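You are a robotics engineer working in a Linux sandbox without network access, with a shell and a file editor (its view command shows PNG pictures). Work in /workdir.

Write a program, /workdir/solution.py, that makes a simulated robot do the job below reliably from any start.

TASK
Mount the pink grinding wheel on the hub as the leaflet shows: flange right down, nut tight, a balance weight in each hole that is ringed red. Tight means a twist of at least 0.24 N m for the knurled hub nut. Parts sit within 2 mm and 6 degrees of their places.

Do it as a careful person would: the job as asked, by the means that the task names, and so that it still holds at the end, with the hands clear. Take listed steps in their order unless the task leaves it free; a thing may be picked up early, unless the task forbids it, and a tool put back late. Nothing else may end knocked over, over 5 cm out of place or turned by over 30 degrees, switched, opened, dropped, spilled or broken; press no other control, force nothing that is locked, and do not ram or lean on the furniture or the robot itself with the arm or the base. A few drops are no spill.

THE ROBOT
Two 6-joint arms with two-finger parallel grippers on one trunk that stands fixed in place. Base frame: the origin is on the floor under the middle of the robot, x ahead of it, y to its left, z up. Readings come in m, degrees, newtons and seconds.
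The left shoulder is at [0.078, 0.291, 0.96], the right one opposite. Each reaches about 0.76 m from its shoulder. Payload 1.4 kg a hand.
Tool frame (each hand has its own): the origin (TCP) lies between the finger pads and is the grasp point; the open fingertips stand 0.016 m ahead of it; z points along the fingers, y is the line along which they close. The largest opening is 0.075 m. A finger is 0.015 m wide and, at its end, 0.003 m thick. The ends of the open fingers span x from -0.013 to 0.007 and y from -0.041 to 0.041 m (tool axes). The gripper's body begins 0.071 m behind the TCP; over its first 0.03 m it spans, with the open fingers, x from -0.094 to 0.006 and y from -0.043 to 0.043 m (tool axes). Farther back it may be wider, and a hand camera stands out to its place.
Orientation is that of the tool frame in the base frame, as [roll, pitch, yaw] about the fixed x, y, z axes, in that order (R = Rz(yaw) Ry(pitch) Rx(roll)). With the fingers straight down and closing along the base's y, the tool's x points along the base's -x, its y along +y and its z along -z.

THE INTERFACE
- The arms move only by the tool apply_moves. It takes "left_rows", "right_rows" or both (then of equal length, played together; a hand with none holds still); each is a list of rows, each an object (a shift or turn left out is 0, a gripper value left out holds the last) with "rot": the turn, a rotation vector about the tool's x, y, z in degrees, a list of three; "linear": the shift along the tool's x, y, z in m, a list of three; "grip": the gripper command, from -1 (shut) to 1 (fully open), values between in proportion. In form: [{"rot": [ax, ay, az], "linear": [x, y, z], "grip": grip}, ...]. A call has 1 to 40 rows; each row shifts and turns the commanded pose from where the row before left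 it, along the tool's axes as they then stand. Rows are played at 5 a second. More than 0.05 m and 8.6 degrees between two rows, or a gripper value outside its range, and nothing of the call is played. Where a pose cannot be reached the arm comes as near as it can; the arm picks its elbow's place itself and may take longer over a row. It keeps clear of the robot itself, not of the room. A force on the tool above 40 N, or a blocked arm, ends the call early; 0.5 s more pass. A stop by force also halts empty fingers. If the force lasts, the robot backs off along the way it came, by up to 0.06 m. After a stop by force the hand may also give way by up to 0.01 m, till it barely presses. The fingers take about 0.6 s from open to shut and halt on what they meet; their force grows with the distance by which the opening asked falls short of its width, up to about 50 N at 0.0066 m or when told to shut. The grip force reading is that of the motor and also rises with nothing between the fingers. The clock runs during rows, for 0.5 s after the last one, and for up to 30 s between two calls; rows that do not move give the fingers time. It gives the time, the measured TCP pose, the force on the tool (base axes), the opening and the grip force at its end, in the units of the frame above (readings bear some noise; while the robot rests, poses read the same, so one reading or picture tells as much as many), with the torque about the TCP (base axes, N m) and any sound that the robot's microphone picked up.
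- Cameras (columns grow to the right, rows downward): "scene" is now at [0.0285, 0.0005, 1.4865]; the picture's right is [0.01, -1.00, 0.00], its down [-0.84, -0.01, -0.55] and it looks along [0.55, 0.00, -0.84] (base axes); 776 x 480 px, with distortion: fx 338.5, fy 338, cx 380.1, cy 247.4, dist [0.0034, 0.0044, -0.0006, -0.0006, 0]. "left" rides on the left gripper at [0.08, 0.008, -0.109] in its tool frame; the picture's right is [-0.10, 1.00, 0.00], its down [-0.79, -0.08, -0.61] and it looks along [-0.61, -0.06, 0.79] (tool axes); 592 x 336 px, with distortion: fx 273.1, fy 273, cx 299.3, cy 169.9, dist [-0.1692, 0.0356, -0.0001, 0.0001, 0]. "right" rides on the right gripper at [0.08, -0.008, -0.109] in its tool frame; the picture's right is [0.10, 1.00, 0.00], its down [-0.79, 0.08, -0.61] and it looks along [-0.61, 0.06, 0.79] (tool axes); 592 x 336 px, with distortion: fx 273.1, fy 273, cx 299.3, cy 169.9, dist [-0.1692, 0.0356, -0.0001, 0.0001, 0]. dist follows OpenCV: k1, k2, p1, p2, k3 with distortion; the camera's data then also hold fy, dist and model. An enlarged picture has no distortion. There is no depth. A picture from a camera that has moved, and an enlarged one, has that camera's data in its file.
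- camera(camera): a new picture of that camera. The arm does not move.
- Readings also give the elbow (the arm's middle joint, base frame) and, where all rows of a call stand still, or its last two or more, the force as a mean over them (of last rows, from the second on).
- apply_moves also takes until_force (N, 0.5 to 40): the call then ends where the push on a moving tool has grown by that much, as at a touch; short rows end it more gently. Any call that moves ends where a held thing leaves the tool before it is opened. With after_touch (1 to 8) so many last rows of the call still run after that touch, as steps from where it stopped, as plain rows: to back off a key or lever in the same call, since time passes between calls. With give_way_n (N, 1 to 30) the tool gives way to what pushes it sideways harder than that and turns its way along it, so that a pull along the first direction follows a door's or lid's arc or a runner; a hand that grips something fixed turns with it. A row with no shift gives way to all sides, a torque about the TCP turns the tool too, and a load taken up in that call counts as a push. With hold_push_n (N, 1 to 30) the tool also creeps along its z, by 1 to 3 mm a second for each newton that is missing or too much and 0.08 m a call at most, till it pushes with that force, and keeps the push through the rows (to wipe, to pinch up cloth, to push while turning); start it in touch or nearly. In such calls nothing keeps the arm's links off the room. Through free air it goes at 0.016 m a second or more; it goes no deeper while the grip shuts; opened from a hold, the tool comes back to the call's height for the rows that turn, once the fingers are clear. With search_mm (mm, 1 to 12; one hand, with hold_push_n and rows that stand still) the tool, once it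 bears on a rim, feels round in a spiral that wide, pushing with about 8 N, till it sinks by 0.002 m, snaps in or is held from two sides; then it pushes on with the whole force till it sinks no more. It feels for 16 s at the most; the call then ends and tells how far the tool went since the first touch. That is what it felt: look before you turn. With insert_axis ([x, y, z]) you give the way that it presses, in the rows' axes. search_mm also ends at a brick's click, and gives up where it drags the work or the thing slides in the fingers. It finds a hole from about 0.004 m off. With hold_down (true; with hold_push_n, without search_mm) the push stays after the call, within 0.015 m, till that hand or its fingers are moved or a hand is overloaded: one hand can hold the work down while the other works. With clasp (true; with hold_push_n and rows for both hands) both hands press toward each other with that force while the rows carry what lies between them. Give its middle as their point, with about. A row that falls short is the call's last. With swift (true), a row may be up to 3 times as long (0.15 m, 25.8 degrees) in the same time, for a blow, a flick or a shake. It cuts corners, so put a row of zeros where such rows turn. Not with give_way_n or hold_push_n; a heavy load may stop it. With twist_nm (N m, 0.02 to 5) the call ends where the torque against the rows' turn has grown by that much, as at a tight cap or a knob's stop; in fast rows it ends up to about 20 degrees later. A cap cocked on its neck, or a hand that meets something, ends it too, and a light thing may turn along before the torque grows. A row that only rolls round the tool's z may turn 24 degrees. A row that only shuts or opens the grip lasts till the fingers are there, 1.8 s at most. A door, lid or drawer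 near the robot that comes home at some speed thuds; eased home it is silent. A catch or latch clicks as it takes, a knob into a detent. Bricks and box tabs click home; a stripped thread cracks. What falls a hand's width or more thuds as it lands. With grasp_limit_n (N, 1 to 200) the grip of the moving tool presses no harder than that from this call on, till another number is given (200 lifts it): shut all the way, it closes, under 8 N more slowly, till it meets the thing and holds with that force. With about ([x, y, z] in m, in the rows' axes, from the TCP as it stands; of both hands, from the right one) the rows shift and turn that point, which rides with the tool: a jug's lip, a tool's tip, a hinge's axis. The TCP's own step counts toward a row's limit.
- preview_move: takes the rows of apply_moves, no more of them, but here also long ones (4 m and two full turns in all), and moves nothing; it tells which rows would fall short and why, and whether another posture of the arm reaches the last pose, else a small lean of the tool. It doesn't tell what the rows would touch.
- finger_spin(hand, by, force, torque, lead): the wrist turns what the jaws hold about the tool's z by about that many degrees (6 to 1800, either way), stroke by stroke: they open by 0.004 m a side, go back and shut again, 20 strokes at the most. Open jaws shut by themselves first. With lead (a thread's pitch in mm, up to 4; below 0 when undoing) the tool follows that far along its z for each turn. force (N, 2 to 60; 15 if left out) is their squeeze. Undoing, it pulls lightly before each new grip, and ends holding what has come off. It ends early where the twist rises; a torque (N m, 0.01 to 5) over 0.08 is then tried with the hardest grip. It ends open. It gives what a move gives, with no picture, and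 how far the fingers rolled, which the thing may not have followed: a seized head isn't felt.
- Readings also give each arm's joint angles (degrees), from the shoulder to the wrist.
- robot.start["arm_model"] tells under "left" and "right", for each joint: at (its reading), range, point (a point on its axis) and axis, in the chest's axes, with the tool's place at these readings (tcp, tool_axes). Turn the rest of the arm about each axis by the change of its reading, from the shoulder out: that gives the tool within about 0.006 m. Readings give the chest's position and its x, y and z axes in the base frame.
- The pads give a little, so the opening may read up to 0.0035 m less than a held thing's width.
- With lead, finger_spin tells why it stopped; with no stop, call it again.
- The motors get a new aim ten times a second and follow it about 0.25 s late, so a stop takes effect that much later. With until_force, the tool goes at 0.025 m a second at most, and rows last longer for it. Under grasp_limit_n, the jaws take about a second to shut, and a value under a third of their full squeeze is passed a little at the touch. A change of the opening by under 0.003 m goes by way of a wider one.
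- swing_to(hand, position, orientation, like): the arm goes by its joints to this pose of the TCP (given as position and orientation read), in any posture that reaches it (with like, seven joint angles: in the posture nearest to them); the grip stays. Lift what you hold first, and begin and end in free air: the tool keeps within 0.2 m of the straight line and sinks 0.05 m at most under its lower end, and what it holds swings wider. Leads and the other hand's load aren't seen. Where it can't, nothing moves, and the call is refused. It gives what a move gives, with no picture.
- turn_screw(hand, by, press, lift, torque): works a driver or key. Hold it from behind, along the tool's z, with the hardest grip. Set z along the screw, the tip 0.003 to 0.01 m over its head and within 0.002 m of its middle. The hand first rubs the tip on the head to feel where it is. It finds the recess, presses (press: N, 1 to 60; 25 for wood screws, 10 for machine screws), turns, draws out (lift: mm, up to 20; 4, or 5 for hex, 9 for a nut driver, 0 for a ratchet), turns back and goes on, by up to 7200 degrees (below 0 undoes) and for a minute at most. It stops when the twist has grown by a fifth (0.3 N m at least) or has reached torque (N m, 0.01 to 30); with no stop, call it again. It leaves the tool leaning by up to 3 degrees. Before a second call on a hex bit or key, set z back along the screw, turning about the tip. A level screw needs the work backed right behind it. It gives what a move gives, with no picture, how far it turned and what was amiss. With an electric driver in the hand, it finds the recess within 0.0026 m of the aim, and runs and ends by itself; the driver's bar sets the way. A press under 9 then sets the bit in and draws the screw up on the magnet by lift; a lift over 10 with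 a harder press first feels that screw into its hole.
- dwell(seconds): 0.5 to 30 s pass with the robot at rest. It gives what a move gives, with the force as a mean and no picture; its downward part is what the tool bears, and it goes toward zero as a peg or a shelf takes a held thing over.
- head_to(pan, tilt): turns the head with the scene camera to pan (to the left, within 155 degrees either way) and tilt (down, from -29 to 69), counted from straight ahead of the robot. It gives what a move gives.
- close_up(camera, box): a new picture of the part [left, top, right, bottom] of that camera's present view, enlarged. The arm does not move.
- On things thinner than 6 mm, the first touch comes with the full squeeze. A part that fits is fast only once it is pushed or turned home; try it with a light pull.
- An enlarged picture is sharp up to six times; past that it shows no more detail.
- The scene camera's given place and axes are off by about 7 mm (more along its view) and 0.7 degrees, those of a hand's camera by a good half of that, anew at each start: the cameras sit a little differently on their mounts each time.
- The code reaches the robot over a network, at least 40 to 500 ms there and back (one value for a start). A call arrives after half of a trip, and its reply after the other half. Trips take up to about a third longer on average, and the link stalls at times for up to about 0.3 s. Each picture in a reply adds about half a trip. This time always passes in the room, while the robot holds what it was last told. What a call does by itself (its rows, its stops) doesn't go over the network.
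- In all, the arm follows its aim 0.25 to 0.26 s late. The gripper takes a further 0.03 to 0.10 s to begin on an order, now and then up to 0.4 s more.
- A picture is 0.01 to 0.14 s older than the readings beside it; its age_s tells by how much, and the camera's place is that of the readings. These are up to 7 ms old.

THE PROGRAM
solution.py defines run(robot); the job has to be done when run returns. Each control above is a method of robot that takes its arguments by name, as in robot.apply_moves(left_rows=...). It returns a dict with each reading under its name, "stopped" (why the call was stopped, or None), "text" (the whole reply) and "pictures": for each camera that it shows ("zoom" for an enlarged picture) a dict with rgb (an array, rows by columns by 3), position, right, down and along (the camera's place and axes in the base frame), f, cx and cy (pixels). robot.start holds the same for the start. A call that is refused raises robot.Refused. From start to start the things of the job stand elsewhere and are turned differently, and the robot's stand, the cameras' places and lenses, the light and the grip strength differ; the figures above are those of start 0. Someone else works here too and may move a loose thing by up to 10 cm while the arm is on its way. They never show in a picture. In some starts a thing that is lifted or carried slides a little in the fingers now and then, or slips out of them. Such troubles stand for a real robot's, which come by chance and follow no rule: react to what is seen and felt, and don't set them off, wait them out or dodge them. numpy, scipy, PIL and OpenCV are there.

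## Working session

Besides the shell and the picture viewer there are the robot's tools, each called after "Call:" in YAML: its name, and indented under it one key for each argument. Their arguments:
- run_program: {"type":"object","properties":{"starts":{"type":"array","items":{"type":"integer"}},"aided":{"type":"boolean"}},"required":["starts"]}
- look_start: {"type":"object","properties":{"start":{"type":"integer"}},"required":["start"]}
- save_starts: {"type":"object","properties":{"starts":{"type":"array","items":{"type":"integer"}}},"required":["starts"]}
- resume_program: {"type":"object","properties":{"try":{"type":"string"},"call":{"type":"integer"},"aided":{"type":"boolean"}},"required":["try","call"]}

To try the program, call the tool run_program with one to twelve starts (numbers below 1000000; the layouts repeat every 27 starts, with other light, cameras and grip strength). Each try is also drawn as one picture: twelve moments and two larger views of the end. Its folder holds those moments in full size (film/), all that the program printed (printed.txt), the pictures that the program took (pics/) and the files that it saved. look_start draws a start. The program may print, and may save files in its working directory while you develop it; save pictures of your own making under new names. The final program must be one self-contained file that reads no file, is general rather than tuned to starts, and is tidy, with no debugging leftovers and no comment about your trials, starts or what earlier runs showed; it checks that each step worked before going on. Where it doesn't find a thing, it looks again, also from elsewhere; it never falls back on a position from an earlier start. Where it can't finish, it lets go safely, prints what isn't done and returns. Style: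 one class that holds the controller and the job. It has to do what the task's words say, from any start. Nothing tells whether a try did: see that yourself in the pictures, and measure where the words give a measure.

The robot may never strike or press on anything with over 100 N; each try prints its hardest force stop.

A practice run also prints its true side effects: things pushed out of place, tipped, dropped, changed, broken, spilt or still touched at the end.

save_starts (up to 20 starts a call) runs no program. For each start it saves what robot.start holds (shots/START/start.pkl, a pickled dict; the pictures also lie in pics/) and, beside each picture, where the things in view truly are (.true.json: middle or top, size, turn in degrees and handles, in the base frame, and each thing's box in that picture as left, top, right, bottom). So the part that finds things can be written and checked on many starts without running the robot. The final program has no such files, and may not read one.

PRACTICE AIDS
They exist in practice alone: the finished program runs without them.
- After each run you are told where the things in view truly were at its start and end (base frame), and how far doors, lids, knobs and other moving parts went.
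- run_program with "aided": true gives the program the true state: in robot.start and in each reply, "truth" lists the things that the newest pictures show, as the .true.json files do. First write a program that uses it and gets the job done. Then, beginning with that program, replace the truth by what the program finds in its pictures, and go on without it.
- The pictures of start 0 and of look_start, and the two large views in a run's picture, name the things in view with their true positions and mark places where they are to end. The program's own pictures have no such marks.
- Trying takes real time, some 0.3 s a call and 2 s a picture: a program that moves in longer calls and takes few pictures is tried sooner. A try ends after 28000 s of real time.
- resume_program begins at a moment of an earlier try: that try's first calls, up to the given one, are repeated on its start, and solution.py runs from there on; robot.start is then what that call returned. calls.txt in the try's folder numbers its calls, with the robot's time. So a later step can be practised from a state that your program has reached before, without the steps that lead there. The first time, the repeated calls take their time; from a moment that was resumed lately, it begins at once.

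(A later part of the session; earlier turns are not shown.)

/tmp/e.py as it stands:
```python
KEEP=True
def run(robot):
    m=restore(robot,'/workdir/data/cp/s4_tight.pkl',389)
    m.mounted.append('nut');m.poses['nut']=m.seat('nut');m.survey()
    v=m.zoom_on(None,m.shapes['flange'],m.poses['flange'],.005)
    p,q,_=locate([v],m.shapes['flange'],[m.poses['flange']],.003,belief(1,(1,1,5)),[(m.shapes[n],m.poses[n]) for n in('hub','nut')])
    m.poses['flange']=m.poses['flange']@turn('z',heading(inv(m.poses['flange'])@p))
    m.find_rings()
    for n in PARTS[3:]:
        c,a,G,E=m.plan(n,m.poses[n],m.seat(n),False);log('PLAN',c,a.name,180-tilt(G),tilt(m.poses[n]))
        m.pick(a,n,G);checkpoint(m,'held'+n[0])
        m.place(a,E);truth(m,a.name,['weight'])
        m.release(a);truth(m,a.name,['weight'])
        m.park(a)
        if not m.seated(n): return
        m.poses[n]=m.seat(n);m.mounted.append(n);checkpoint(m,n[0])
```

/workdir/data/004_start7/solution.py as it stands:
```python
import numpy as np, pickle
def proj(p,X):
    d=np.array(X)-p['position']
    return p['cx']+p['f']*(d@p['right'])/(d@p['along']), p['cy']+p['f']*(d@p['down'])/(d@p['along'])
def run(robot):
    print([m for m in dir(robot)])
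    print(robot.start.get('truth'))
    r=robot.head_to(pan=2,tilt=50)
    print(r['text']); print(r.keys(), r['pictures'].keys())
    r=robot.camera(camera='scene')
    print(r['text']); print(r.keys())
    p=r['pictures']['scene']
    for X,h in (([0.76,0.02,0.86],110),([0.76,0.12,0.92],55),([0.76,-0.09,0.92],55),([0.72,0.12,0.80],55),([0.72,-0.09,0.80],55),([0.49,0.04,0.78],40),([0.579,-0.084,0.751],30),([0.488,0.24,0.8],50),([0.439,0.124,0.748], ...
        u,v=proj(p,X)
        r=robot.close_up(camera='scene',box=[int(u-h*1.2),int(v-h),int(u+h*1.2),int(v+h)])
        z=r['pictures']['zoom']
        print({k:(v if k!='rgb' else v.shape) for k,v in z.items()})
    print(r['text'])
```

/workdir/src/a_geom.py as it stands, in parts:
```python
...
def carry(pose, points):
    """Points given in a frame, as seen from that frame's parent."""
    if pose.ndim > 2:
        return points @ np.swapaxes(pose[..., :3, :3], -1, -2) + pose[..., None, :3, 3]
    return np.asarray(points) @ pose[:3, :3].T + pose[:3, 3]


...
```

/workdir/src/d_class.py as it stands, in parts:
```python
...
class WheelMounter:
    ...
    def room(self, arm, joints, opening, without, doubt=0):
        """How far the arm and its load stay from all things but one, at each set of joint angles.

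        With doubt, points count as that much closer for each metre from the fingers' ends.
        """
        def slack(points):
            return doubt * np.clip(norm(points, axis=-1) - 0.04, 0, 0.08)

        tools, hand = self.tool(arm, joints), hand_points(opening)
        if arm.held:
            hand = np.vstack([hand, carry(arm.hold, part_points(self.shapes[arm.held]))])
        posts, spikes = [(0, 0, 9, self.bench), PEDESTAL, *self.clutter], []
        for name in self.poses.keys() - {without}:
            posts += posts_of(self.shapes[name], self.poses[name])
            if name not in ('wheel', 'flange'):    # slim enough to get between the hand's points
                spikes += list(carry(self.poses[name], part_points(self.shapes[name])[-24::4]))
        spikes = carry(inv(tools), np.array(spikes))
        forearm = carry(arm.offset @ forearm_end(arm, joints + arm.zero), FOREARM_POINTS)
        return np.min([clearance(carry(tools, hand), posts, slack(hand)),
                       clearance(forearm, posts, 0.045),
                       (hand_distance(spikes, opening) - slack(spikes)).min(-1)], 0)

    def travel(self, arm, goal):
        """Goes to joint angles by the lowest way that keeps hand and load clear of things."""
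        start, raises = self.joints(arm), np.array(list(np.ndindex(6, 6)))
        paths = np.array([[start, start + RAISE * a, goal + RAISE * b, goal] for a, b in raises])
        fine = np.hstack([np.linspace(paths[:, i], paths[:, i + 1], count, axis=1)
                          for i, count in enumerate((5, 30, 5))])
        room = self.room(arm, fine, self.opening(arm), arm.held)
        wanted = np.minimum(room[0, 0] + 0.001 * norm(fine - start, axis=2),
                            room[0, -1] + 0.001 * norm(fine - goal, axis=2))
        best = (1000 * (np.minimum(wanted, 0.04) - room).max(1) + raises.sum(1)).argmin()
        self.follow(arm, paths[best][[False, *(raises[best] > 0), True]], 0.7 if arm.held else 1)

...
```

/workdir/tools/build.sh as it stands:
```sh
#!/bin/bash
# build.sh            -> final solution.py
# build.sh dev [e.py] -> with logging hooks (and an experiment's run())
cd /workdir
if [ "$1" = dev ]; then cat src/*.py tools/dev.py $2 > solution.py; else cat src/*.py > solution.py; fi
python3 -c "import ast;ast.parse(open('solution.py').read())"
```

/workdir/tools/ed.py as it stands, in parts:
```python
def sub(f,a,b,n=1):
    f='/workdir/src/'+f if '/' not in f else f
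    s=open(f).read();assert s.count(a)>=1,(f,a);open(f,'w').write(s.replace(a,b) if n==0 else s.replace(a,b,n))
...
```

```bash
cd /workdir; cat src/e_look.py src/f_plan.py
```

```text
    # ------------------------------------------------------------ looking

    def zoom(self, arm, middle, radius):
        """Enlarged view of a ball around middle, by an arm's camera or (None) the scene's."""
        whole = dict(arm.lens, pose=self.tool(arm) @ arm.lens['pose']) if arm else self.scene
        size = np.array(whole['rgb'].shape[1::-1])
        depth = max((middle - whole['pose'][:3, 3]) @ whole['pose'][:3, 2], 0.05)
        half = size * np.clip(radius * whole['f'] / depth / size[1], 1 / 12, 0.48)
        centre = np.clip(project(whole, middle), half, size - half)
        box = np.r_[centre - half, centre + half].round().astype(int).tolist()
        picture = self.robot.close_up(camera=arm.name if arm else 'scene', box=box)
        view = dict(picture['pictures']['zoom'], pose=whole['pose'])
        view['fingers'] = np.zeros(view['rgb'].shape[:2], np.uint8)
        for hand in [arm] if arm else self.arms:
            for piece in hand_pieces(self.opening(hand))[:-2 if arm else None]:
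                view['fingers'] |= patch(view, project(view, carry(self.tool(hand), piece)))
        return view

    def zoom_on(self, arm, body, pose, span):
        points = carry(pose, part_points(body))
        middle = (points.min(0) + points.max(0)) / 2
        return self.zoom(arm, middle, norm(points - middle, axis=1).max() + span)

    def overview(self, pan=0):
        """Parks the arms and pictures the part of the bench that they can reach."""
        for arm in self.arms:
            self.park(arm)
        self.note(self.robot.head_to(pan=pan, tilt=55))
        self.scene = as_view(self.robot.camera(camera='scene')['pictures']['scene'])
        return self.zoom(None, np.array([0.5, 0.05, self.bench]), 0.3)

    def restings(self, name):
        """Poses in which a part may rest over a point of the bench, the usual ones first."""
        spins = turn('z', np.arange(0, 360, 12))
        return dict(
            hub=[[turn('z', 180)]],
            wheel=[shift(z=0.074) @ spins[:15] @ turn('y', 90), [shift(z=0.008)]],
            flange=[spins[:4]],
            nut=[[np.eye(4)]],
            weight=[[np.eye(4)], spins @ shift(-0.014, 0, 0.006) @ turn('y', 90)])[kind(name)]

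    def examine(self, name, view, pixel):
        """Fits a part at a spot of the overview: its pose and the share of edges matched."""
        _, _, height, span = CUES[kind(name)]
        body, spot = self.shapes[name], on_level(view, pixel, self.bench + height)
        close = self.zoom(None, spot, 1.9 * span)
        prior = belief((30, 30, 4) if span < 0.02 else 30, (1.5, 1.5, 30))
        fits = []
        for restings in self.restings(name):
            guesses = [shift(*spot[:2], self.bench) @ resting for resting in restings]
            cradled = name == 'wheel' and tilt(guesses[0]) > 45
            others = [(CRADLE, shift(*guesses[0][:3, 3]))] if cradled else []
            pose, matched, _ = locate([close], body, guesses, span, prior, others)
            if body['mark']:
                pose = face_mark(close, body, pose)
                pose, matched, _ = refine([close], body, pose, upright(pose), prior)
            fits.append((pose, matched))
        return max(fits, key=lambda fit: fit[1])

    def find(self, name, view):
        """Looks for a part among the blobs of its colour that nothing known explains."""
        colour, radius, _, _ = CUES[kind(name)]
        places = on_level(view, np.indices(view['rgb'].shape[1::-1]).T, self.bench)[..., :2]
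        within = np.any([norm(places - arm.base[:2], axis=2) < 0.78 for arm in self.arms], 0)
        values = tint(view, colour) * (within & ~self.leaflet(view))
        for other, pose in self.poses.items():
            values *= ~patch(view, project(view, carry(pose, part_points(self.shapes[other]))))
        for pixel in spots(values, radius * view['f'] / 0.85, 5):
            pose, matched = self.examine(name, view, pixel)
            if matched > MATCHED:
                self.poses[name] = pose
                return True
        return False

    @staticmethod
    def leaflet(view):
        """Mask of the white card that stands behind the work."""
        white = tint(view, WHITE, 3)[:len(view['rgb']) // 2]
        cards = [patch(view, card) for card in regions(white > 0.7 * np.percentile(white, 99), 3)]
        return np.any([card for card in cards if card.sum() > max(map(np.sum, cards)) / 3], 0)

    def survey(self):
        """Finds the hub, how far the job has got, the loose parts and what else is in the way."""
        self.poses = {name: pose for name, pose in self.poses.items()
                      if name in ('hub', *self.mounted)}
        for pan in (0, 20, -20):
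            view = self.overview(pan)
            if 'hub' not in self.poses and not self.find('hub', view):
                continue
            self.bench = self.poses['hub'][2, 3]
            self.take_stock()
            for name in PARTS:
                if name not in self.poses:
                    self.find(name, view)
            self.note_clutter(view)
            if len(self.poses) == len(self.shapes):
                break

    def note_clutter(self, view):
        """Covers the leaflet, the block and the wheel's cradle with posts."""
        card = self.leaflet(view)
        foot = [(u, np.flatnonzero(card[:, u])[-1]) for u in np.flatnonzero(card.any(0))[::20]]
        self.clutter = [(x + 0.025 + height / 3, y, 0.03, self.bench + height + 0.04)
                        for x, y, _ in on_level(view, foot, self.bench)
                        for height in (0, 0.08, 0.16, 0.24)]
        for block in regions((tint(view, YELLOW, 2) > 0.22) & ~card, 15)[:1]:
            self.clutter += [(x, y, 0.004, z)
                             for x, y, z in on_level(view, block[::9], self.bench + 0.022)]
        if 'wheel' in self.poses and tilt(self.poses['wheel']) > 45:
            line = carry(self.poses['wheel'], [(0, y, 0) for y in (-0.05, -0.017, 0.017, 0.05)])
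            self.cradle = [(x, y, 0.028, self.bench + 0.044) for x, y, _ in line]
        self.clutter += self.cradle

    def take_stock(self):
        """Counts the next part as mounted if the scene camera shows it in its place."""
        if 'flange' in self.mounted:    # it may turn within its play
            self.poses['flange'] = self.inspect('flange')[0]
        for name in PARTS[len(self.mounted):][:1]:
            pose, down = self.inspect(name)
            if pose is not None:
                self.poses[name] = pose
            self.threaded = down and name == 'nut'
            if down and (name != 'nut' or self.tight):
                self.mounted.append(name)
        if 'flange' in self.mounted and not self.ringed:
            self.find_rings()

    def inspect(self, name):
        """A part's pose on the hub (None if it isn't there), and whether it is down."""
        seat, body, top = self.seat(name), self.shapes[name], RIMS[kind(name)][0][0] / 1000
        others = [(self.shapes[other], self.poses[other]) for other in ('hub', *self.mounted)
                  if other != name]
        guesses, degrees = [shift(z=top / 2) @ seat], 0.2
        if name in ('wheel', 'flange') and name not in self.mounted:    # these can jam askew
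            spins, degrees = turn('z', np.arange(0, 360, 60)), 10
            guesses += list(guesses[0] @ spins @ turn('x', 12) @ inv(spins))
        view = self.zoom_on(None, body, guesses[0], top / 3)
        pose, _, _ = locate([view], body, guesses, top / 2, belief(10, (degrees, degrees, 3)), others)
        ray = (pose - view['pose'])[:3, 3]
        pose = shift(*ray * ((seat - pose)[:2, 3] @ ray[:2]) / (ray[:2] @ ray[:2])) @ pose
        prior = belief((0.05, 2, 5), (degrees, degrees, 3))
        pose, matched, _ = refine([view], body, pose, pose, prior, others)
        _, aside, height = (pose - seat)[:3, 3] * 1000
        log('INSPECT',name,'q %.2f aside %.1f height %.1f tilt %.1f yaw %.1f'%(matched,aside,height,tilt(pose),heading(inv(seat)@pose)))
        there = matched > 0.55 and abs(aside) < 1.5 + 150 * top
        if name in self.mounted or there and -4 < height < DEPTHS[kind(name)][2] and tilt(pose) < 3:
            rest = shift(z=height / 1000 * (name == 'nut' and not self.tight))
            return seat @ rest @ turn('z', heading(inv(seat) @ pose)), True
        return pose if there and height > 0 else None, False

    def find_rings(self):
        """Notes which holes of the mounted flange are ringed red."""
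        pose = self.poses['flange']
        circle = carry(turn('z', np.arange(0, 360, 20)), [(5.2, 0, 10)])[:, 0]
        reds = redness(self.zoom_on(None, self.shapes['flange'], pose, 0.005), pose,
                       [circle + (x, y, 0) for x, y in FLANGE_HOLES])
        log('REDS',reds)
        self.ringed = [FLANGE_HOLES[i] for i in np.argsort(reds)[-2:]]

    def calibrate(self, arm):
        """Learns from the fingers where the camera sits, and from the hub where the arm is."""
        self.grip(arm, 0.075)
        hub, body = self.poses['hub'], self.shapes['hub']
        azimuths, leans = np.meshgrid(np.arange(-90, 91, 5), (20, 30, 40))
        poses = shift(*hub[:3, 3] + (0, 0, 0.06)) @ leaning(azimuths, leans) @ shift(0.03, 0, -0.17)
        for roll in (-30, 30, 0, -50, 50):
            options = self.joints_for(arm, poses).reshape(-1, 6)
            ease = np.minimum(margin(options), 15) - np.nan_to_num(abs(options[:, 5] - roll))
            self.travel(arm, options[ease.argmax()])
            if not arm.sightings and not self.find_fingers(arm):
                continue
            wrist = self.tool(arm) @ inv(HAND)
            errors = [0] if arm.sightings else [-12, -6, 0, 6, 12]
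            guesses = [wrist @ turn('x', x) @ turn('y', y) @ inv(wrist) @ hub
                       for x in errors for y in errors]
            for view_span, span in ((0.04 + max(errors) / 300, 0.03), (0.005, 0.005)):
                view = self.zoom_on(arm, body, np.mean(guesses, 0), view_span)
                seen, matched, _ = locate([view], body, guesses, span, belief(30, 6))
                guesses = [seen]
            if matched > 0.6:
                self.reconcile(arm, seen, hub)
            if len(arm.sightings) == 2:
                break
        self.park(arm)
        if not arm.sightings:
            raise RuntimeError(f'the {arm.name} camera does not find the hub')

    def find_fingers(self, arm):
        tool = self.tool(arm)
        view = self.zoom(arm, carry(tool, (-0.01, 0, -0.01)), 0.036)
        view.pop('fingers')
        seen, matched, _ = locate([view], finger_shape(self.opening(arm)), [tool], 0.025,
                                  belief(10, 0.1))
        if matched > MATCHED:
            arm.lens['pose'] = inv(seen) @ view['pose']
        return matched > MATCHED

    def reconcile(self, arm, seen, known):
        """Fits the arm's joint zeros and place to all its sightings of things known."""
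        arm.sightings.append((self.joints(arm), inv(self.tool(arm)) @ seen, known))
        scale = 1 / np.r_[[0.002] * 3, np.radians([0.6] * 3)]

        def misfit(x):
            return np.concatenate([x[:6] / 2, x[6:] / 0.015] + [
                gap(shift(*x[6:]) @ forward(arm, joints + x[:6]) @ relative, pose) * scale
                for joints, relative, pose in arm.sightings])

        best = least_squares(misfit, np.zeros(9)).x
        arm.zero = best[:6]
        arm.offset = arm.stand = shift(*best[6:])

    # ------------------------------------------------------------ planning

    def awkwardness(self, name, poses, opening, rise=0.05):
        """For each arm, the cost of working at tool poses: near joint limits or other things."""
        stations = np.array([poses, poses @ shift(z=-0.035), shift(z=rise) @ poses])
        costs = np.zeros((len(self.arms), *poses.shape[:-2]))
        for arm, cost in zip(self.arms, costs):
            joints = self.joints_for(arm, stations)
            spare = margin(joints).min(0)
            cost += np.exp((8 - spare) / 3.5)
            near = spare > -15
            if near.any():
                room = self.room(arm, joints[:, near], opening, name, 0.15).min(0)
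                cost[near] += (np.exp((0.004 - room) / 0.002)
                               + ((joints[0, near, 4:] / (70, 120)) ** 2).sum(1))
        return costs

    def plan(self, name):
        """Cheapest way to carry a part: cost, arm, grasp, and the part's pose at the end.

        Only the flange has to end at a given turn; it may be set down on the way for a new grip.
        """
        start, (options, lean_costs) = self.poses[name], grasps(name)
        seats = self.seat(name) @ options
        if name == 'wheel':
            # Unless it hangs straight down it swivels; held aslant it leaves room under the hand.
            lean_costs = lean_costs + (norm((start @ options - start)[..., :2, 3], axis=2)
                                       * (tilt(start) > 45) / 0.012) ** 2
            seats = seats @ turn('x', 3 * seats[..., 2, 1])
            seats[..., 2, 3] += 0.009
        taking = self.awkwardness(name, start @ options, OPENINGS[kind(name)]) + lean_costs
        giving = self.awkwardness(name, seats, RELEASES[kind(name)])
        ways = [(seats, giving, turns, 0) for turns in range(1 if name == 'flange' else len(options))]
        if name == 'flange':
            stops = self.free_spot(name) @ options
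            stopping = self.awkwardness(name, stops, OPENINGS[name])
            ways += [(stops, stopping, turns,
                      10 + (np.roll(stopping, -turns, 1) + giving + lean_costs).min())
                     for turns in range(len(options))]
        totals = np.array([taking + np.roll(costs, -turns, 1) + rest for _, costs, turns, rest in ways])
        way, arm, i, j = np.unravel_index(totals.argmin(), totals.shape)
        tools, _, turns, _ = ways[way]
        end = np.roll(tools, -turns, 0)[i, j] @ inv(options[i, j])
        return totals.min(), self.arms[arm], options[i, j], end

    def pair_weights(self):
        """Pairs the two weights with the two holes in the easier way."""
        pairings, costs = (self.ringed, self.ringed[::-1]), []
        for self.ringed in pairings:
            costs.append(sum(self.plan(name)[0] for name in PARTS[3:] if name in self.poses))
        self.ringed = pairings[np.argmin(costs)]

    def free_spot(self, name):
        """A clear place on the bench, in easy reach and among the things that stand there."""
        posts = np.array(self.clutter + [post for other in self.poses.keys() - {name}
                                         for post in posts_of(self.shapes[other], self.poses[other])])
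        things = np.array([pose[:2, 3] for pose in self.poses.values()] + [c[:2] for c in self.cradle])
        places = np.stack(np.meshgrid(*np.linspace(things.min(0), things.max(0), 30).T), -1)
        places = places.reshape(-1, 2)
        space = (norm(places[:, None] - posts[:, :2], axis=2) - posts[:, 2]).min(1)
        reach = np.min([abs(norm(places - arm.base[:2], axis=1) - 0.4) for arm in self.arms], 0)
        merit = np.minimum(space, 0.09) - 0.1 * reach - 0.1 * np.abs(places[:, 1])
        return shift(*places[merit.argmax()], self.bench)

    def seat(self, name):
        if kind(name) == 'weight':
            x, y = self.ringed[PARTS.index(name) - 3]
            return self.poses['flange'] @ shift(x / 1000, y / 1000, SEATS['weight'] - SEATS['flange'])
        return self.poses['hub'] @ shift(z=SEATS[name])
```

```bash
cd /workdir; cat src/g_handle.py src/h_nut.py src/i_job.py; cat tools/plan_test.py; cat tools/lg.sh tools/ed.py
```

```text
    # ------------------------------------------------------------ handling

    def home_in(self, arm, name, span):
        """Ties the arm to a loose part by a look with its camera."""
        body, pose = self.shapes[name], self.poses[name]
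        others = [(self.shapes[other], self.poses[other]) for other in self.poses.keys() - {name}]
        if name == 'wheel' and tilt(pose) > 45:
            others.append((CRADLE, shift(*pose[:3, 3])))
        view = self.zoom_on(arm, body, pose, span)
        seen, matched, _ = locate([view], body, [pose], span, belief(span * 1000, 1.5), others)
        if body['mark']:
            seen = face_mark(view, body, seen, 3)
        if matched < MATCHED or np.degrees(norm(gap(pose, seen)[3:])) > 12:
            raise RuntimeError(f'the {name} is not where it was')
        arm.offset = shift(*pose[:3, 3] - seen[:3, 3]) @ arm.offset

    def pick(self, arm, name, grasp, span):
        """Grips a part that lies within span of where it was seen, and lifts it."""
        self.grip(arm, 0.075)
        goal = self.poses[name] @ grasp
        short = goal @ shift(z=-0.035)
        lookout = shift(z=0.02) @ short
        edge_on = name == 'wheel'    # from the grasp itself its face does not show
        if edge_on:
            lookout = shift(z=0.03) @ lookout @ shift(y=0.09 * np.sign(goal[2, 1] - goal[0, 1] / 2))
        look = None if edge_on else lambda: self.home_in(arm, name, 0.008)
        self.travel(arm, self.nearest_joints(arm, lookout))
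        self.home_in(arm, name, span)
        self.grip(arm, OPENINGS[kind(name)])
        self.straight(arm, short)
        self.settle(arm, short, 2.5, 5, look=look)
        self.straight(arm, goal @ shift(z=-0.001))
        self.settle(arm, goal, 1.5 if edge_on else 0.8, look=look)
        self.grip(arm, 0)
        if abs(self.opening(arm) + 0.001 - WIDTHS[kind(name)]) > 0.003:
            raise RuntimeError(f'the fingers missed the {name}')
        arm.held, arm.hold = name, inv(self.tool(arm)) @ self.poses[name]
        arm.origin = arm.offset, self.poses[name]
        self.lift(arm, self.poses[name][2, 3] + 0.055)

    def lift(self, arm, height):
        """Raises the held part straight up to that height."""
        goal = self.tool(arm) @ arm.hold
        goal[2, 3] = height
        for _ in range(3):
            if (self.tool(arm) @ arm.hold)[2, 3] < height - 0.008:
                self.straight(arm, goal @ inv(arm.hold))

    def take_bearings(self, arm, span):
        """Ties the arm to the hub by a look at it and at what is on it."""
        body, hub, stack = self.shapes['hub'], self.poses['hub'], ['hub', *self.mounted[:2]]
        for name in stack[1:]:
            body = stacked(body, self.shapes[name], SEATS[name] * 1000)
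        others = [(self.shapes[name], self.tool(arm) @ arm.hold if name == arm.held else pose)
                  for name, pose in self.poses.items() if name not in stack]
        for span in (span, 3 * span):
            views = [self.zoom_on(arm, self.shapes[stack[-1]], self.poses[stack[-1]], span)]
            known, prior = hub, belief(span * 1000, 1)
            seen, matched, _ = locate(views, body, [hub], span, prior, others)
            if 'flange' in stack:    # the wheel has play, so the last word goes to the flange
                known, hidden_by = self.poses['flange'], [*others, (body, seen)]
                seen = seen @ shift(z=SEATS['flange'])
                seen, _, _ = refine(views, self.shapes['flange'], seen, seen, prior, hidden_by, [3] * 3)
            if matched > MATCHED:
                arm.offset = known @ inv(seen) @ arm.offset
                return
        raise RuntimeError(f'the {arm.name} camera does not find the hub')

    def check_hold(self, arm, span):
        """Finds how the part now lies in the fingers."""
        body, tool = self.shapes[arm.held], self.tool(arm)
        guess = tool @ arm.hold
        others = [(self.shapes[name], self.poses[name]) for name in ('hub', *self.mounted)]
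        for span, swivels in ((span, [0]), (0.02, [-30, -15, 0, 15, 30])):
            view = self.zoom_on(None if arm.held == 'wheel' else arm, body, guess, span)
            prior = belief((span * 1000, 1.5, span * 1000), (3, 8, 3), tool)
            pose, matched, _ = locate([view], body, tool @ turn('y', swivels) @ arm.hold, span,
                                      prior, others)
            if matched > MATCHED:
                arm.hold = inv(tool) @ pose
                return
        raise RuntimeError(f'the {arm.held} does not show in the fingers')

    def sight(self, arm, span=0.005):
        """The held part's pose by a fresh look at it and at the hub."""
        self.take_bearings(arm, span)
        self.check_hold(arm, span)
        return self.tool(arm) @ arm.hold

    def enter(self, arm, rim, across):
        """Lines the held part up over a rim that it meets in that pose, and lets it past."""
        for _ in range(5):
            above = shift(*(0, 0, -0.001) - self.dip_step(arm, 0.0045)[1]) @ rim
            self.settle(arm, above, across, 2.5, 1.5, lambda: self.sight(arm))
            self.dip(arm, 0.012)
            if self.sight(arm)[2, 3] < rim[2, 3] - 0.0023:
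                return
            self.work_in(arm, shift(z=-0.006) @ rim)
            if self.sight(arm)[2, 3] < rim[2, 3] - 0.0023:
                return
            self.straight(arm, shift(z=0.012) @ rim @ inv(arm.hold))
        raise RuntimeError(f'the {arm.held} does not go on')

    @staticmethod
    def unload(arm):
        """Forgets the hand's load; gives its name."""
        name, arm.held, arm.hold = arm.held, None, np.eye(4)
        arm.bias, arm.doubt = np.zeros(6), np.tile(np.eye(2) * 0.1, (6, 1, 1))
        return name

    def release(self, arm):
        self.poses[arm.held] = self.tool(arm) @ arm.hold
        self.ease(arm)
        name = self.unload(arm)
        self.ease(arm)
        self.grip(arm, RELEASES[kind(name)])
        self.back_out(arm)

    def back_out(self, arm):
        self.straight(arm, self.tool(arm) @ shift(z=-0.035))

    def place(self, arm, end):
        """Carries the held part to the hub and lets it down as far as it goes."""
        seat, (aim, enough, _) = self.seat(arm.held), DEPTHS[kind(arm.held)]
        end = shift(*(seat - end)[:3, 3]) @ end
        rims = [(shift(*self.poses['hub'][:2, 0] * aside / 1000, height / 1000) @ end, across)
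                for height, aside, across in RIMS[kind(arm.held)]]
        over = shift(z=0.025) @ rims[0][0] @ inv(arm.hold)
        arm.offset = arm.stand
        self.travel(arm, self.nearest_joints(arm, shift(z=0.03) @ over))
        self.straight(arm, over)
        self.sight(arm, 0.015)
        for rim, across in rims:
            self.enter(arm, rim, across)
        for _ in range(3):
            if (self.tool(arm) @ arm.hold - seat)[2, 3] > enough / 1000:
                self.work_in(arm, shift(z=aim / 1000) @ end)
                self.sight(arm)
        self.release(arm)

    def set_down(self, arm, pose):
        """Puts the held part down on the bench, feeling for it."""
        self.travel(arm, self.nearest_joints(arm, shift(z=0.06) @ pose @ inv(arm.hold)))
        self.straight(arm, shift(z=0.015) @ pose @ inv(arm.hold))
        for depth in (0, 0.007, 0.014, 0.021):
            self.work_in(arm, shift(z=-depth) @ pose)
            if (self.tool(arm) @ arm.hold - pose)[2, 3] > 0.005 - depth:
                break
        self.release(arm)

    # ------------------------------------------------------------ the nut

    def longest_stroke(self):
        """The arm, and its grasps in clockwise order, that turn the nut farthest in one go."""
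        options, lean_costs = grasps('nut')
        free = self.awkwardness('nut', self.poses['nut'] @ options, OPENINGS['nut'], 0.02) < 4
        strokes = []
        for arm, first, lean in np.argwhere(free):
            turns = first - np.arange(len(options))
            turns = turns[:free[arm, turns, lean].argmin()]
            strokes.append((len(turns) - 3 * lean_costs[lean], self.arms[arm], options[turns, lean]))
        return max(strokes, key=lambda stroke: stroke[0])[1:]

    def twist_to(self, arm, poses, **options):
        """Turns the gripped nut through tool poses: the twist that it then bears, or None if stopped."""
        commands, ways = self.lead(arm, np.vstack([self.joints(arm), self.joints_for(arm, poses)]))
        if not self.play(arm, self.pace(arm, commands[1:], 1) + [commands[-1]] * 2, **options):
            behind = arm.command - self.joints(arm) - arm.bias - arm.lag * ways
            return behind[5] / SOFTNESS[5] * -self.tool(arm)[2, 2]

    def stroke(self, arm, poses, stepwise):
        """One clockwise stroke with the nut gripped anew; as twist_to."""
        self.grip(arm, 0)
        if abs(self.opening(arm) - WIDTHS['nut']) > 0.003:
            raise RuntimeError('the fingers missed the nut')
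        for part in poses[1:, None] if stepwise else [poses[1:]]:
            twist = self.twist_to(arm, part, twist_nm=2 * TWIST if stepwise else TWIST / 2)
            if twist is None or twist > TWIST:
                break
        self.ease(arm)
        self.grip(arm, OPENINGS['nut'])
        return twist

    def screw(self):
        """Runs the nut down its thread and tightens it."""
        arm, grips = self.longest_stroke()
        self.grip(arm, OPENINGS['nut'])
        self.travel(arm, self.joints_for(arm, self.poses['nut'] @ grips[0] @ shift(z=-0.035)))
        self.take_bearings(arm, 0.02)
        self.straight(arm, self.poses['nut'] @ grips[0])
        twist = 0
        for _ in range(int(MOST_TURNS * 48 / len(grips))):
            self.settle(arm, self.poses['nut'] @ grips[0], 2.5, 2, 3, lambda: self.follow_nut(arm))
            poses, stepwise = self.poses['nut'] @ grips, twist is None or twist > TWIST / 3
            twist = self.stroke(arm, shift(z=-0.001) @ poses, stepwise)
            if stepwise and twist is not None and twist > TWIST:
                self.follow_nut(arm)
                self.tight = (self.poses['nut'] - self.seat('nut'))[2, 3] < 0.0015
                return self.back_out(arm)
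            reached = norm(poses - self.tool(arm), axis=(1, 2)).argmin()
            self.follow(arm, self.joints_for(arm, poses[reached::-1]))
        raise RuntimeError('the nut does not get tight')

    def follow_nut(self, arm):
        """Looks how far down its thread the nut has come."""
        self.take_bearings(arm, 0.006)
        guess = self.seat('nut')
        guess[2, 3] = self.poses['nut'][2, 3]
        view = self.zoom_on(arm, self.shapes['nut'], guess, 0.006)
        pose, matched, _ = locate([view], self.shapes['nut'], [guess], 0.004, belief((0.05, 0.05, 4), 0.3))
        if matched > 0.3:
            self.poses['nut'] = pose

    # ------------------------------------------------------------ the job

    def advance(self, name, tries):
        """Does the next thing that a part needs."""
        for missing in {'hub', name} - self.poses.keys():
            raise RuntimeError(f'the {missing} is nowhere to be seen')
        for arm in self.arms:
            if not arm.sightings:
                self.calibrate(arm)
        if name == 'nut' and self.threaded:
            return self.screw()
        if name == 'first weight':
            self.pair_weights()
        cost, arm, grasp, end = self.plan(name)
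        log('PLAN',name,'%.1f'%cost,arm.name,'lean %.0f'%(180-tilt(grasp)),self.joints_for(arm,self.poses[name]@grasp).round(),self.joints_for(arm,end@grasp).round(),end[:3,3]*1000)
        if cost > 5000:
            raise RuntimeError(f'there is no safe way to grip the {name}')
        self.pick(arm, name, grasp, min(0.015 + 0.005 * tries, 0.04))
        if norm((end - self.seat(name))[:2, 3]) < 0.01:
            self.place(arm, end)
        else:
            self.set_down(arm, end)

    def let_go(self, arm):
        """Frees a hand after a failed step; what it holds goes back where it came from."""
        if arm.held:
            self.lift(arm, self.seat(arm.held)[2, 3] + RIMS[kind(arm.held)][0][0] / 1000 + 0.02)
            arm.offset, pose = arm.origin
            self.set_down(arm, pose)
        elif self.room(arm, self.joints(arm)[None], self.opening(arm), None)[0] < 0.03:
            self.grip(arm, max(self.opening(arm), min(self.opening(arm) + 0.015, 0.044)))
            self.back_out(arm)

    def work(self):
        tries = dict.fromkeys(PARTS, 0)
        while max(tries.values()) <= MOST_TRIES:
            name = PARTS[len(self.mounted)]
            tries[name] += 1
            try:
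                for arm in self.arms:
                    self.let_go(arm)
                self.survey()
                if len(self.mounted) == len(PARTS):
                    return print('Done: wheel, flange, nut and both weights are mounted.')
                name = PARTS[len(self.mounted)]
                if tries[name] <= MOST_TRIES:
                    self.advance(name, tries[name])
            except (RuntimeError, self.robot.Refused) as problem:
                log('PROBLEM',problem)
                print(f'While mounting the {name}: {problem}.')
        print('Not mounted:', ', '.join(PARTS[len(self.mounted):]))


def run(robot):
    WheelMounter(robot).work()
exec(open('/workdir/tools/lib.py').read())
sys.path.insert(0,'/workdir/tools');from lay import layout
def make(s):
    L=layout(s);m=WheelMounter(SimpleNamespace(start=pickle.load(open(f'/workdir/shots/{s}/start.pkl','rb'))));m.bench=.74
    at=lambda c:shift(c[0],c[1],.74)
    m.poses={'hub':at(L['hub'])@turn('z',L['block_yaw']-90),'wheel':shift(*L['wheel'])@turn('z',L['wheel_yaw']+90)@turn('y',90),'flange':at(L['flange'])@turn('z',L['flange_yaw']-90),'nut':at(L['nut'])}
    for n,w in zip(PARTS[3:],L['weights']): m.poses[n]=at(w)
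    m.clutter=[(x,y,.028,.784) for x,y,_ in carry(m.poses['wheel'],[(0,y,0) for y in(-.05,-.017,.017,.05)])]+[(L['block'][0],L['block'][1]+d,.026,.762) for d in(-.025,0,.025)]
    x0=max(L['hub'][0]+.13,L['flange'][0]+.08,L['wheel'][0]+.1)
    m.clutter+=[(x0+.025+h/3,L['hub'][1]+y,.03,.78+h) for y in np.arange(-.2,.3,.04) for h in(0,.08,.16,.24)]
    m.ringed=[FLANGE_HOLES[3],FLANGE_HOLES[6]]
    return m
if __name__=='__main__':
  for s in range(27):
    try: m=make(s)
    except KeyError as e: print(s,'missing',e);continue
    out=[]
    for n in PARTS:
        if n not in m.poses: continue
        if n==PARTS[3]: m.pair_weights()
        c,a,G,E=m.plan(n)
        q1,q2=m.joints_for(a,m.poses[n]@G),m.joints_for(a,E@G)
        out.append('%s %s c%-5.3g m%3d/%3d '%(kind(n)[:2],a.name[0],c,margin(q1),margin(q2))+(str(q2[3:].astype(int)) if n=='wheel' else 'l%d'%(180-tilt(G)))+(' STOP%s'%E[:2,3] if E[2,3]<.75 else ''))
        m.poses[n]=m.seat(n)
    print(s,' | '.join(out),flush=True)
#!/bin/bash
# lg.sh RUN START FROM_PATTERN [exclude regex] : log from first match on
sed -n "/$3/,\$p" /workdir/runs/$1_start$2/log.txt | grep -Ev "${4:-^$}" | sed 's/  */ /g; s/\[ /[/g; s/ \]/]/g' | cut -c1-${W:-150}
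def sub(f,a,b,n=1):
    f='/workdir/src/'+f if '/' not in f else f
    s=open(f).read();assert s.count(a)>=1,(f,a);open(f,'w').write(s.replace(a,b) if n==0 else s.replace(a,b,n))
def between(f,a,b,new):
    f='/workdir/src/'+f if '/' not in f else f
    s=open(f).read();i=s.index(a);j=s.index(b,i) if b else len(s);open(f,'w').write(s[:i]+new+s[j:])
```

```bash
cd /workdir; python3 - <<'E'
exec(open('tools/ed.py').read())
s=open('src/d_class.py').read()
if '*raises[best] > 0' in s:
    sub('d_class.py','[[False, *raises[best] > 0, True]]','[[False, *(raises[best] > 0), True]]')
E
grep -n "raises\[best\]" src/d_class.py; cat tools/lib.py; time python3 tools/plan_test.py
```

```text
322:        self.follow(arm, paths[best][[False, *(raises[best] > 0), True]], 0.7 if arm.held else 1)
import glob,pickle,sys
exec(''.join(open(f).read() for f in sorted(glob.glob('/workdir/src/*.py'))))
np.set_printoptions(precision=2,suppress=True,linewidth=170)
def mkview(p,frame=np.eye(4)):
    v=dict(p);T=np.eye(4);T[:3]=np.c_[p['right'],p['down'],p['along'],p['position']];v['pose']=frame@T;return v
def overlay(view,items,sc=2):
    im=cv2.resize(view['rgb'][...,::-1],None,fx=sc,fy=sc,interpolation=cv2.INTER_CUBIC)
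    for body,pose,others,col in items:
        for u,v in outline(view,body,pose,others)[1]:
            if abs(u)<1e4 and abs(v)<1e4: cv2.circle(im,(int((u+.5)*sc),int((v+.5)*sc)),1,col,-1)
    return im
0 wh l c3.24  m 30/ 15 [-72 -71  81] | fl r c13.2  m 23/ 43 l30 STOP[ 0.56 -0.09] | nu l c2.14  m 66/ 50 l25 | we l c1.9   m 66/ 37 l25 | we r c9.14  m 56/ 61 l45
1 wh l c2.97  m 27/ 11 [-76 -65  83] | fl r c15.8  m 23/ 15 l40 STOP[0.61 0.  ] | nu l c2.01  m 65/ 39 l20 | we l c10.3  m 66/ 29 l30 | we l c2.2   m 58/ 25 l25
2 wh l c3.21  m 26/ 17 [-67 -70  81] | fl r c45.1  m  3/ 29 l50 STOP[ 0.6  -0.05] | nu l c2.05  m 60/ 32 l20 | we l c2.61  m 26/ 30 l30 | we r c8.99  m 65/ 28 l45
3 wh l c5.93  m 44/  7 [-80 -76  77] | fl l c0.769 m 38/ 55 l20 | nu l c2.08  m 26/ 53 l20 | we l c4.14  m 22/ 20 l0 | we l c2.4   m 30/ 46 l30
4 wh l c2.48  m 26/ 15 [-72  72 -80] | fl r c1.94  m 39/ 33 l30 | nu l c2.01  m 65/ 40 l20 | we r c8.96  m 39/ 61 l45 | we l c1.91  m 29/ 37 l25
5 wh l c6.15  m  6/ 11 [-76  70 -81] | fl r c1.64  m 35/ 27 l25 | nu r c2.28  m 72/ 39 l30 | we l c1.9   m 65/ 37 l25 | we r c9     m 24/ 61 l45
6 wh l c3.25  m 19/ 11 [-76 -70  81] | fl r c1.58  m 30/ 39 l30 | nu l c2.01  m 64/ 41 l20 | we l c1.92  m 50/ 37 l25 | we r c9.02  m 55/ 61 l45
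7 wh l c2.52  m 26/ 15 [-72 -71  81] | fl r c1.76  m 39/ 34 l30 | nu l c2.08  m 61/ 50 l25 | we l c1.92  m 34/ 37 l25 | we r c10.3  m 23/ 61 l45
8 wh l c4.01  m 18/ 12 [-75 -65  83] | fl r c15    m 29/ 18 l35 STOP[ 0.58 -0.13] | nu r c2.07  m 71/ 43 l25 | we l c1.85  m 36/ 35 l25 | we r c8.23  m 56/ 28 l40
9 wh l c3.08  m 16/ 12 [-75 -70  81] | fl r c11.5  m 24/ 63 l20 STOP[ 0.36 -0.02] | nu l c2.02  m 36/ 41 l20 | we l c1.9   m 56/ 37 l25 | we r c9.08  m 21/ 61 l45
10 wh l c3.12  m 35/ 18 [-58 -69  81] | fl r c5.32  m 15/ 30 l15 | nu r c2.01  m 57/ 41 l20 | we l c2.57  m 26/ 47 l35 | we r c8.34  m 52/ 28 l40
11 wh l c6.95  m 35/  8 [-79 -75  78] | fl l c1.66  m 23/ 32 l20 | nu l c2.01  m 71/ 53 l20 | we l c3.03  m 37/ 20 l0 | we l c2.01  m 70/ 43 l25
12 wh r c2.2e+03 m 15/ 20 [-66 -67  82] | fl r c1.99  m 53/ 34 l30 | nu l c2.01  m 71/ 41 l20 | we l c1.9   m 72/ 37 l25 | we r c9.29  m 34/ 61 l45
13 wh l c5.93  m 45/  7 [-80 -76  77] | fl l c1.3   m 21/ 56 l25 | nu l c2.01  m 45/ 53 l20 | we l c3.03  m 43/ 20 l0 | we l c2.01  m 69/ 43 l25
14 wh l c2.46  m 32/ 13 [-74  65 -83] | fl r c1.8   m 20/ 48 l30 | nu r c2.06  m 63/ 42 l25 | we l c1.85  m 59/ 35 l25 | we r c8.3   m 20/ 28 l40
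15 wh l c6.46  m 46/  7 [-80 -76  77] | fl l c1.98  m 27/ 42 l20 | nu l c2.17  m 47/ 61 l25 | we l c3.03  m 42/ 20 l0 | we l c2.03  m 45/ 43 l25
16 wh l c2.34  m 29/ 14 [-73 -71  81] | fl r c1.69  m 31/ 27 l25 | nu l c2.04  m 67/ 41 l20 | we l c1.9   m 49/ 37 l25 | we r c9.17  m 30/ 61 l45
17 wh l c29.9  m 10/  7 [-80 -75  78] | fl l c15.2  m 18/ 39 l40 STOP[0.37 0.06] | nu l c2.03  m 27/ 48 l20 | we l c4.93  m 48/ 25 l10 | we l c2.09  m 67/ 36 l25
18 wh l c3.12  m 28/ 16 [-71 -71  80] | fl r c1.16  m 27/ 27 l25 | nu l c2.04  m 64/ 41 l20 | we l c1.91  m 50/ 37 l25 | we r c9.02  m 22/ 61 l45
19 wh l c7.32  m 18/  5 [-82  78 -74] | fl l c1.39  m 20/ 40 l20 | nu l c2.05  m 31/ 53 l20 | we l c3.03  m 31/ 20 l0 | we l c2.17  m 47/ 43 l25
20 wh l c2.39  m 31/ 14 [-73 -71  81] | fl r c11    m 34/ 63 l15 STOP[ 0.36 -0.07] | nu l c2.01  m 66/ 41 l20 | we l c1.94  m 47/ 37 l25 | we r c9.22  m 19/ 61 l45
21 wh l c3.07  m 28/ 10 [-77 -72  80] | fl l c13.7  m 24/ 36 l40 STOP[ 0.42 -0.17] | nu l c2.01  m 64/ 47 l20 | we r c808   m -8/ 23 l85 | we l c13.8  m 20/ 41 l50
22 wh l c5.28  m 21/ 10 [-74 -77  76] | fl l c1.07  m 23/ 59 l25 | nu l c2.01  m 46/ 48 l20 | we l c2.04  m 73/ 36 l25 | we l c4.94  m 40/ 25 l10
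23 wh l c10.8  m 32/  7 [-80 -75  78] | fl l c2.46  m 27/ 26 l30 | nu l c2.06  m 27/ 53 l20 | we l c3.01  m 39/ 20 l0 | we l c2.01  m 39/ 43 l25
24 wh l c2.84  m 27/ 11 [-76 -62  84] | fl r c12.4  m 22/ 53 l30 STOP[0.39 0.08] | nu l c2.05  m 57/ 32 l20 | we l c2.15  m 56/ 26 l25 | we r c8.99  m 30/ 28 l45
25 wh l c4.63  m 16/ 12 [-75 -70  81] | fl r c1.54  m 28/ 41 l30 | nu l c2.03  m 44/ 41 l20 | we l c1.9   m 52/ 37 l25 | we r c9.2   m 52/ 61 l45
26 wh l c2.71  m 32/ 17 [-68  70 -81] | fl r c8.91  m 20/ 26 l50 | nu l c2.05  m 68/ 32 l20 | we r c8.99  m 53/ 28 l45 | we l c2.15  m 51/ 26 l25
real	0m59.372s
user	0m58.103s
sys	0m1.046s
```

```bash
cd /workdir; tools/build.sh dev; echo built
```

```text
built
```

Call:
run_program:
  starts: [18,16]

```text
start 18: the program crashed; ended at 0 s after 0 calls; force stops 0; side effects: none; picture: runs/033_start18/film.png
truly, at the start (base frame, m): pink grinding wheel middle [0.524, 0.221, 0.814], turned -59.0 degrees; wheel flange middle [0.61, -0.131, 0.751], turned -90.0 degrees; balance weight middle [0.421, -0.092, 0.751], turned -9.0 degrees; balance weight middle [0.398, -0.206, 0.751], turned -166.0 degrees; knurled hub nut middle [0.401, -0.013, 0.748], turned 166.0 degrees; wheel cradle middle [0.524, 0.221, 0.762], turned -59.0 degrees; small beech block middle [0.442, -0.16, 0.751], turned -90.0 degrees
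truly, at the end (base frame, m): pink grinding wheel middle [0.524, 0.221, 0.814], turned -59.0 degrees; wheel flange middle [0.61, -0.131, 0.751], turned -90.0 degrees; balance weight middle [0.421, -0.092, 0.751], turned -9.0 degrees; balance weight middle [0.398, -0.206, 0.751], turned -166.0 degrees; knurled hub nut middle [0.401, -0.013, 0.748], turned 166.0 degrees; wheel cradle middle [0.524, 0.221, 0.762], turned -59.0 degrees; small beech block middle [0.442, -0.16, 0.751], turned -90.0 degrees
Traceback (most recent call last):
  File "solution.py", line 1351, in run
    WheelMounter(robot).work()
    ~~~~~~~~~~~~~~~~~~~~~~~~^^
  File "solution.py", line 1337, in work
    self.let_go(arm)
    ~~~~~~~~~~~^^^^^
  File "solution.py", line 1326, in let_go
    elif self.room(arm, self.joints(arm)[None], self.opening(arm), None)[0] < 0.03:
         ~~~~~~~~~^^^^^^^^^^^^^^^^^^^^^^^^^^^^^^^^^^^^^^^^^^^^^^^^^^^^^^
  File "solution.py", line 774, in room
    spikes = carry(inv(tools), np.array(spikes))
  File "solution.py", line 39, in carry
    return points @ np.swapaxes(pose[..., :3, :3], -1, -2) + pose[..., None, :3, 3]
           ~~~~~~~^~~~~~~~~~~~~~~~~~~~~~~~~~~~~~~~~~~~~~~~
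ValueError: matmul: Input operand 1 has a mismatch in its core dimension 0, with gufunc signature (n?,k),(k,m?)->(n?,m?) (size 3 is different from 0)

start 16: the program crashed; ended at 0 s after 0 calls; force stops 0; side effects: none; picture: runs/033_start16/film.png
truly, at the start (base frame, m): pink grinding wheel middle [0.409, 0.233, 0.814], turned -56.0 degrees; wheel flange middle [0.56, -0.164, 0.751], turned -30.0 degrees; balance weight middle [0.386, -0.127, 0.751], turned -74.0 degrees; balance weight middle [0.417, -0.224, 0.751], turned 64.0 degrees; knurled hub nut middle [0.39, -0.004, 0.748], turned 168.0 degrees; small beech block middle [0.442, -0.16, 0.751], turned -90.0 degrees; wheel cradle middle [0.409, 0.233, 0.762], turned -56.0 degrees
truly, at the end (base frame, m): pink grinding wheel middle [0.409, 0.233, 0.814], turned -56.0 degrees; wheel flange middle [0.56, -0.164, 0.751], turned -30.0 degrees; balance weight middle [0.386, -0.127, 0.751], turned -74.0 degrees; balance weight middle [0.417, -0.224, 0.751], turned 64.0 degrees; knurled hub nut middle [0.39, -0.004, 0.748], turned 168.0 degrees; small beech block middle [0.442, -0.16, 0.751], turned -90.0 degrees; wheel cradle middle [0.409, 0.233, 0.762], turned -56.0 degrees
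Traceback (most recent call last):
  File "solution.py", line 1351, in run
    WheelMounter(robot).work()
    ~~~~~~~~~~~~~~~~~~~~~~~~^^
  File "solution.py", line 1337, in work
    self.let_go(arm)
    ~~~~~~~~~~~^^^^^
  File "solution.py", line 1326, in let_go
    elif self.room(arm, self.joints(arm)[None], self.opening(arm), None)[0] < 0.03:
         ~~~~~~~~~^^^^^^^^^^^^^^^^^^^^^^^^^^^^^^^^^^^^^^^^^^^^^^^^^^^^^^
  File "solution.py", line 774, in room
    spikes = carry(inv(tools), np.array(spikes))
  File "solution.py", line 39, in carry
    return points @ np.swapaxes(pose[..., :3, :3], -1, -2) + pose[..., None, :3, 3]
           ~~~~~~~^~~~~~~~~~~~~~~~~~~~~~~~~~~~~~~~~~~~~~~~
ValueError: matmul: Input operand 1 has a mismatch in its core dimension 0, with gufunc signature (n?,k),(k,m?)->(n?,m?) (size 3 is different from 0)
```

```bash
cd /workdir; python3 - <<'E'
exec(open('tools/ed.py').read())
sub('d_class.py',"spikes = carry(inv(tools), np.array(spikes))","spikes = carry(inv(tools), np.reshape(spikes, (-1, 3)))")
sub('d_class.py',"slack(spikes)).min(-1)], 0)","slack(spikes)).min(-1, initial=1)], 0)")
E
tools/build.sh dev
```

```text
(no output)
```

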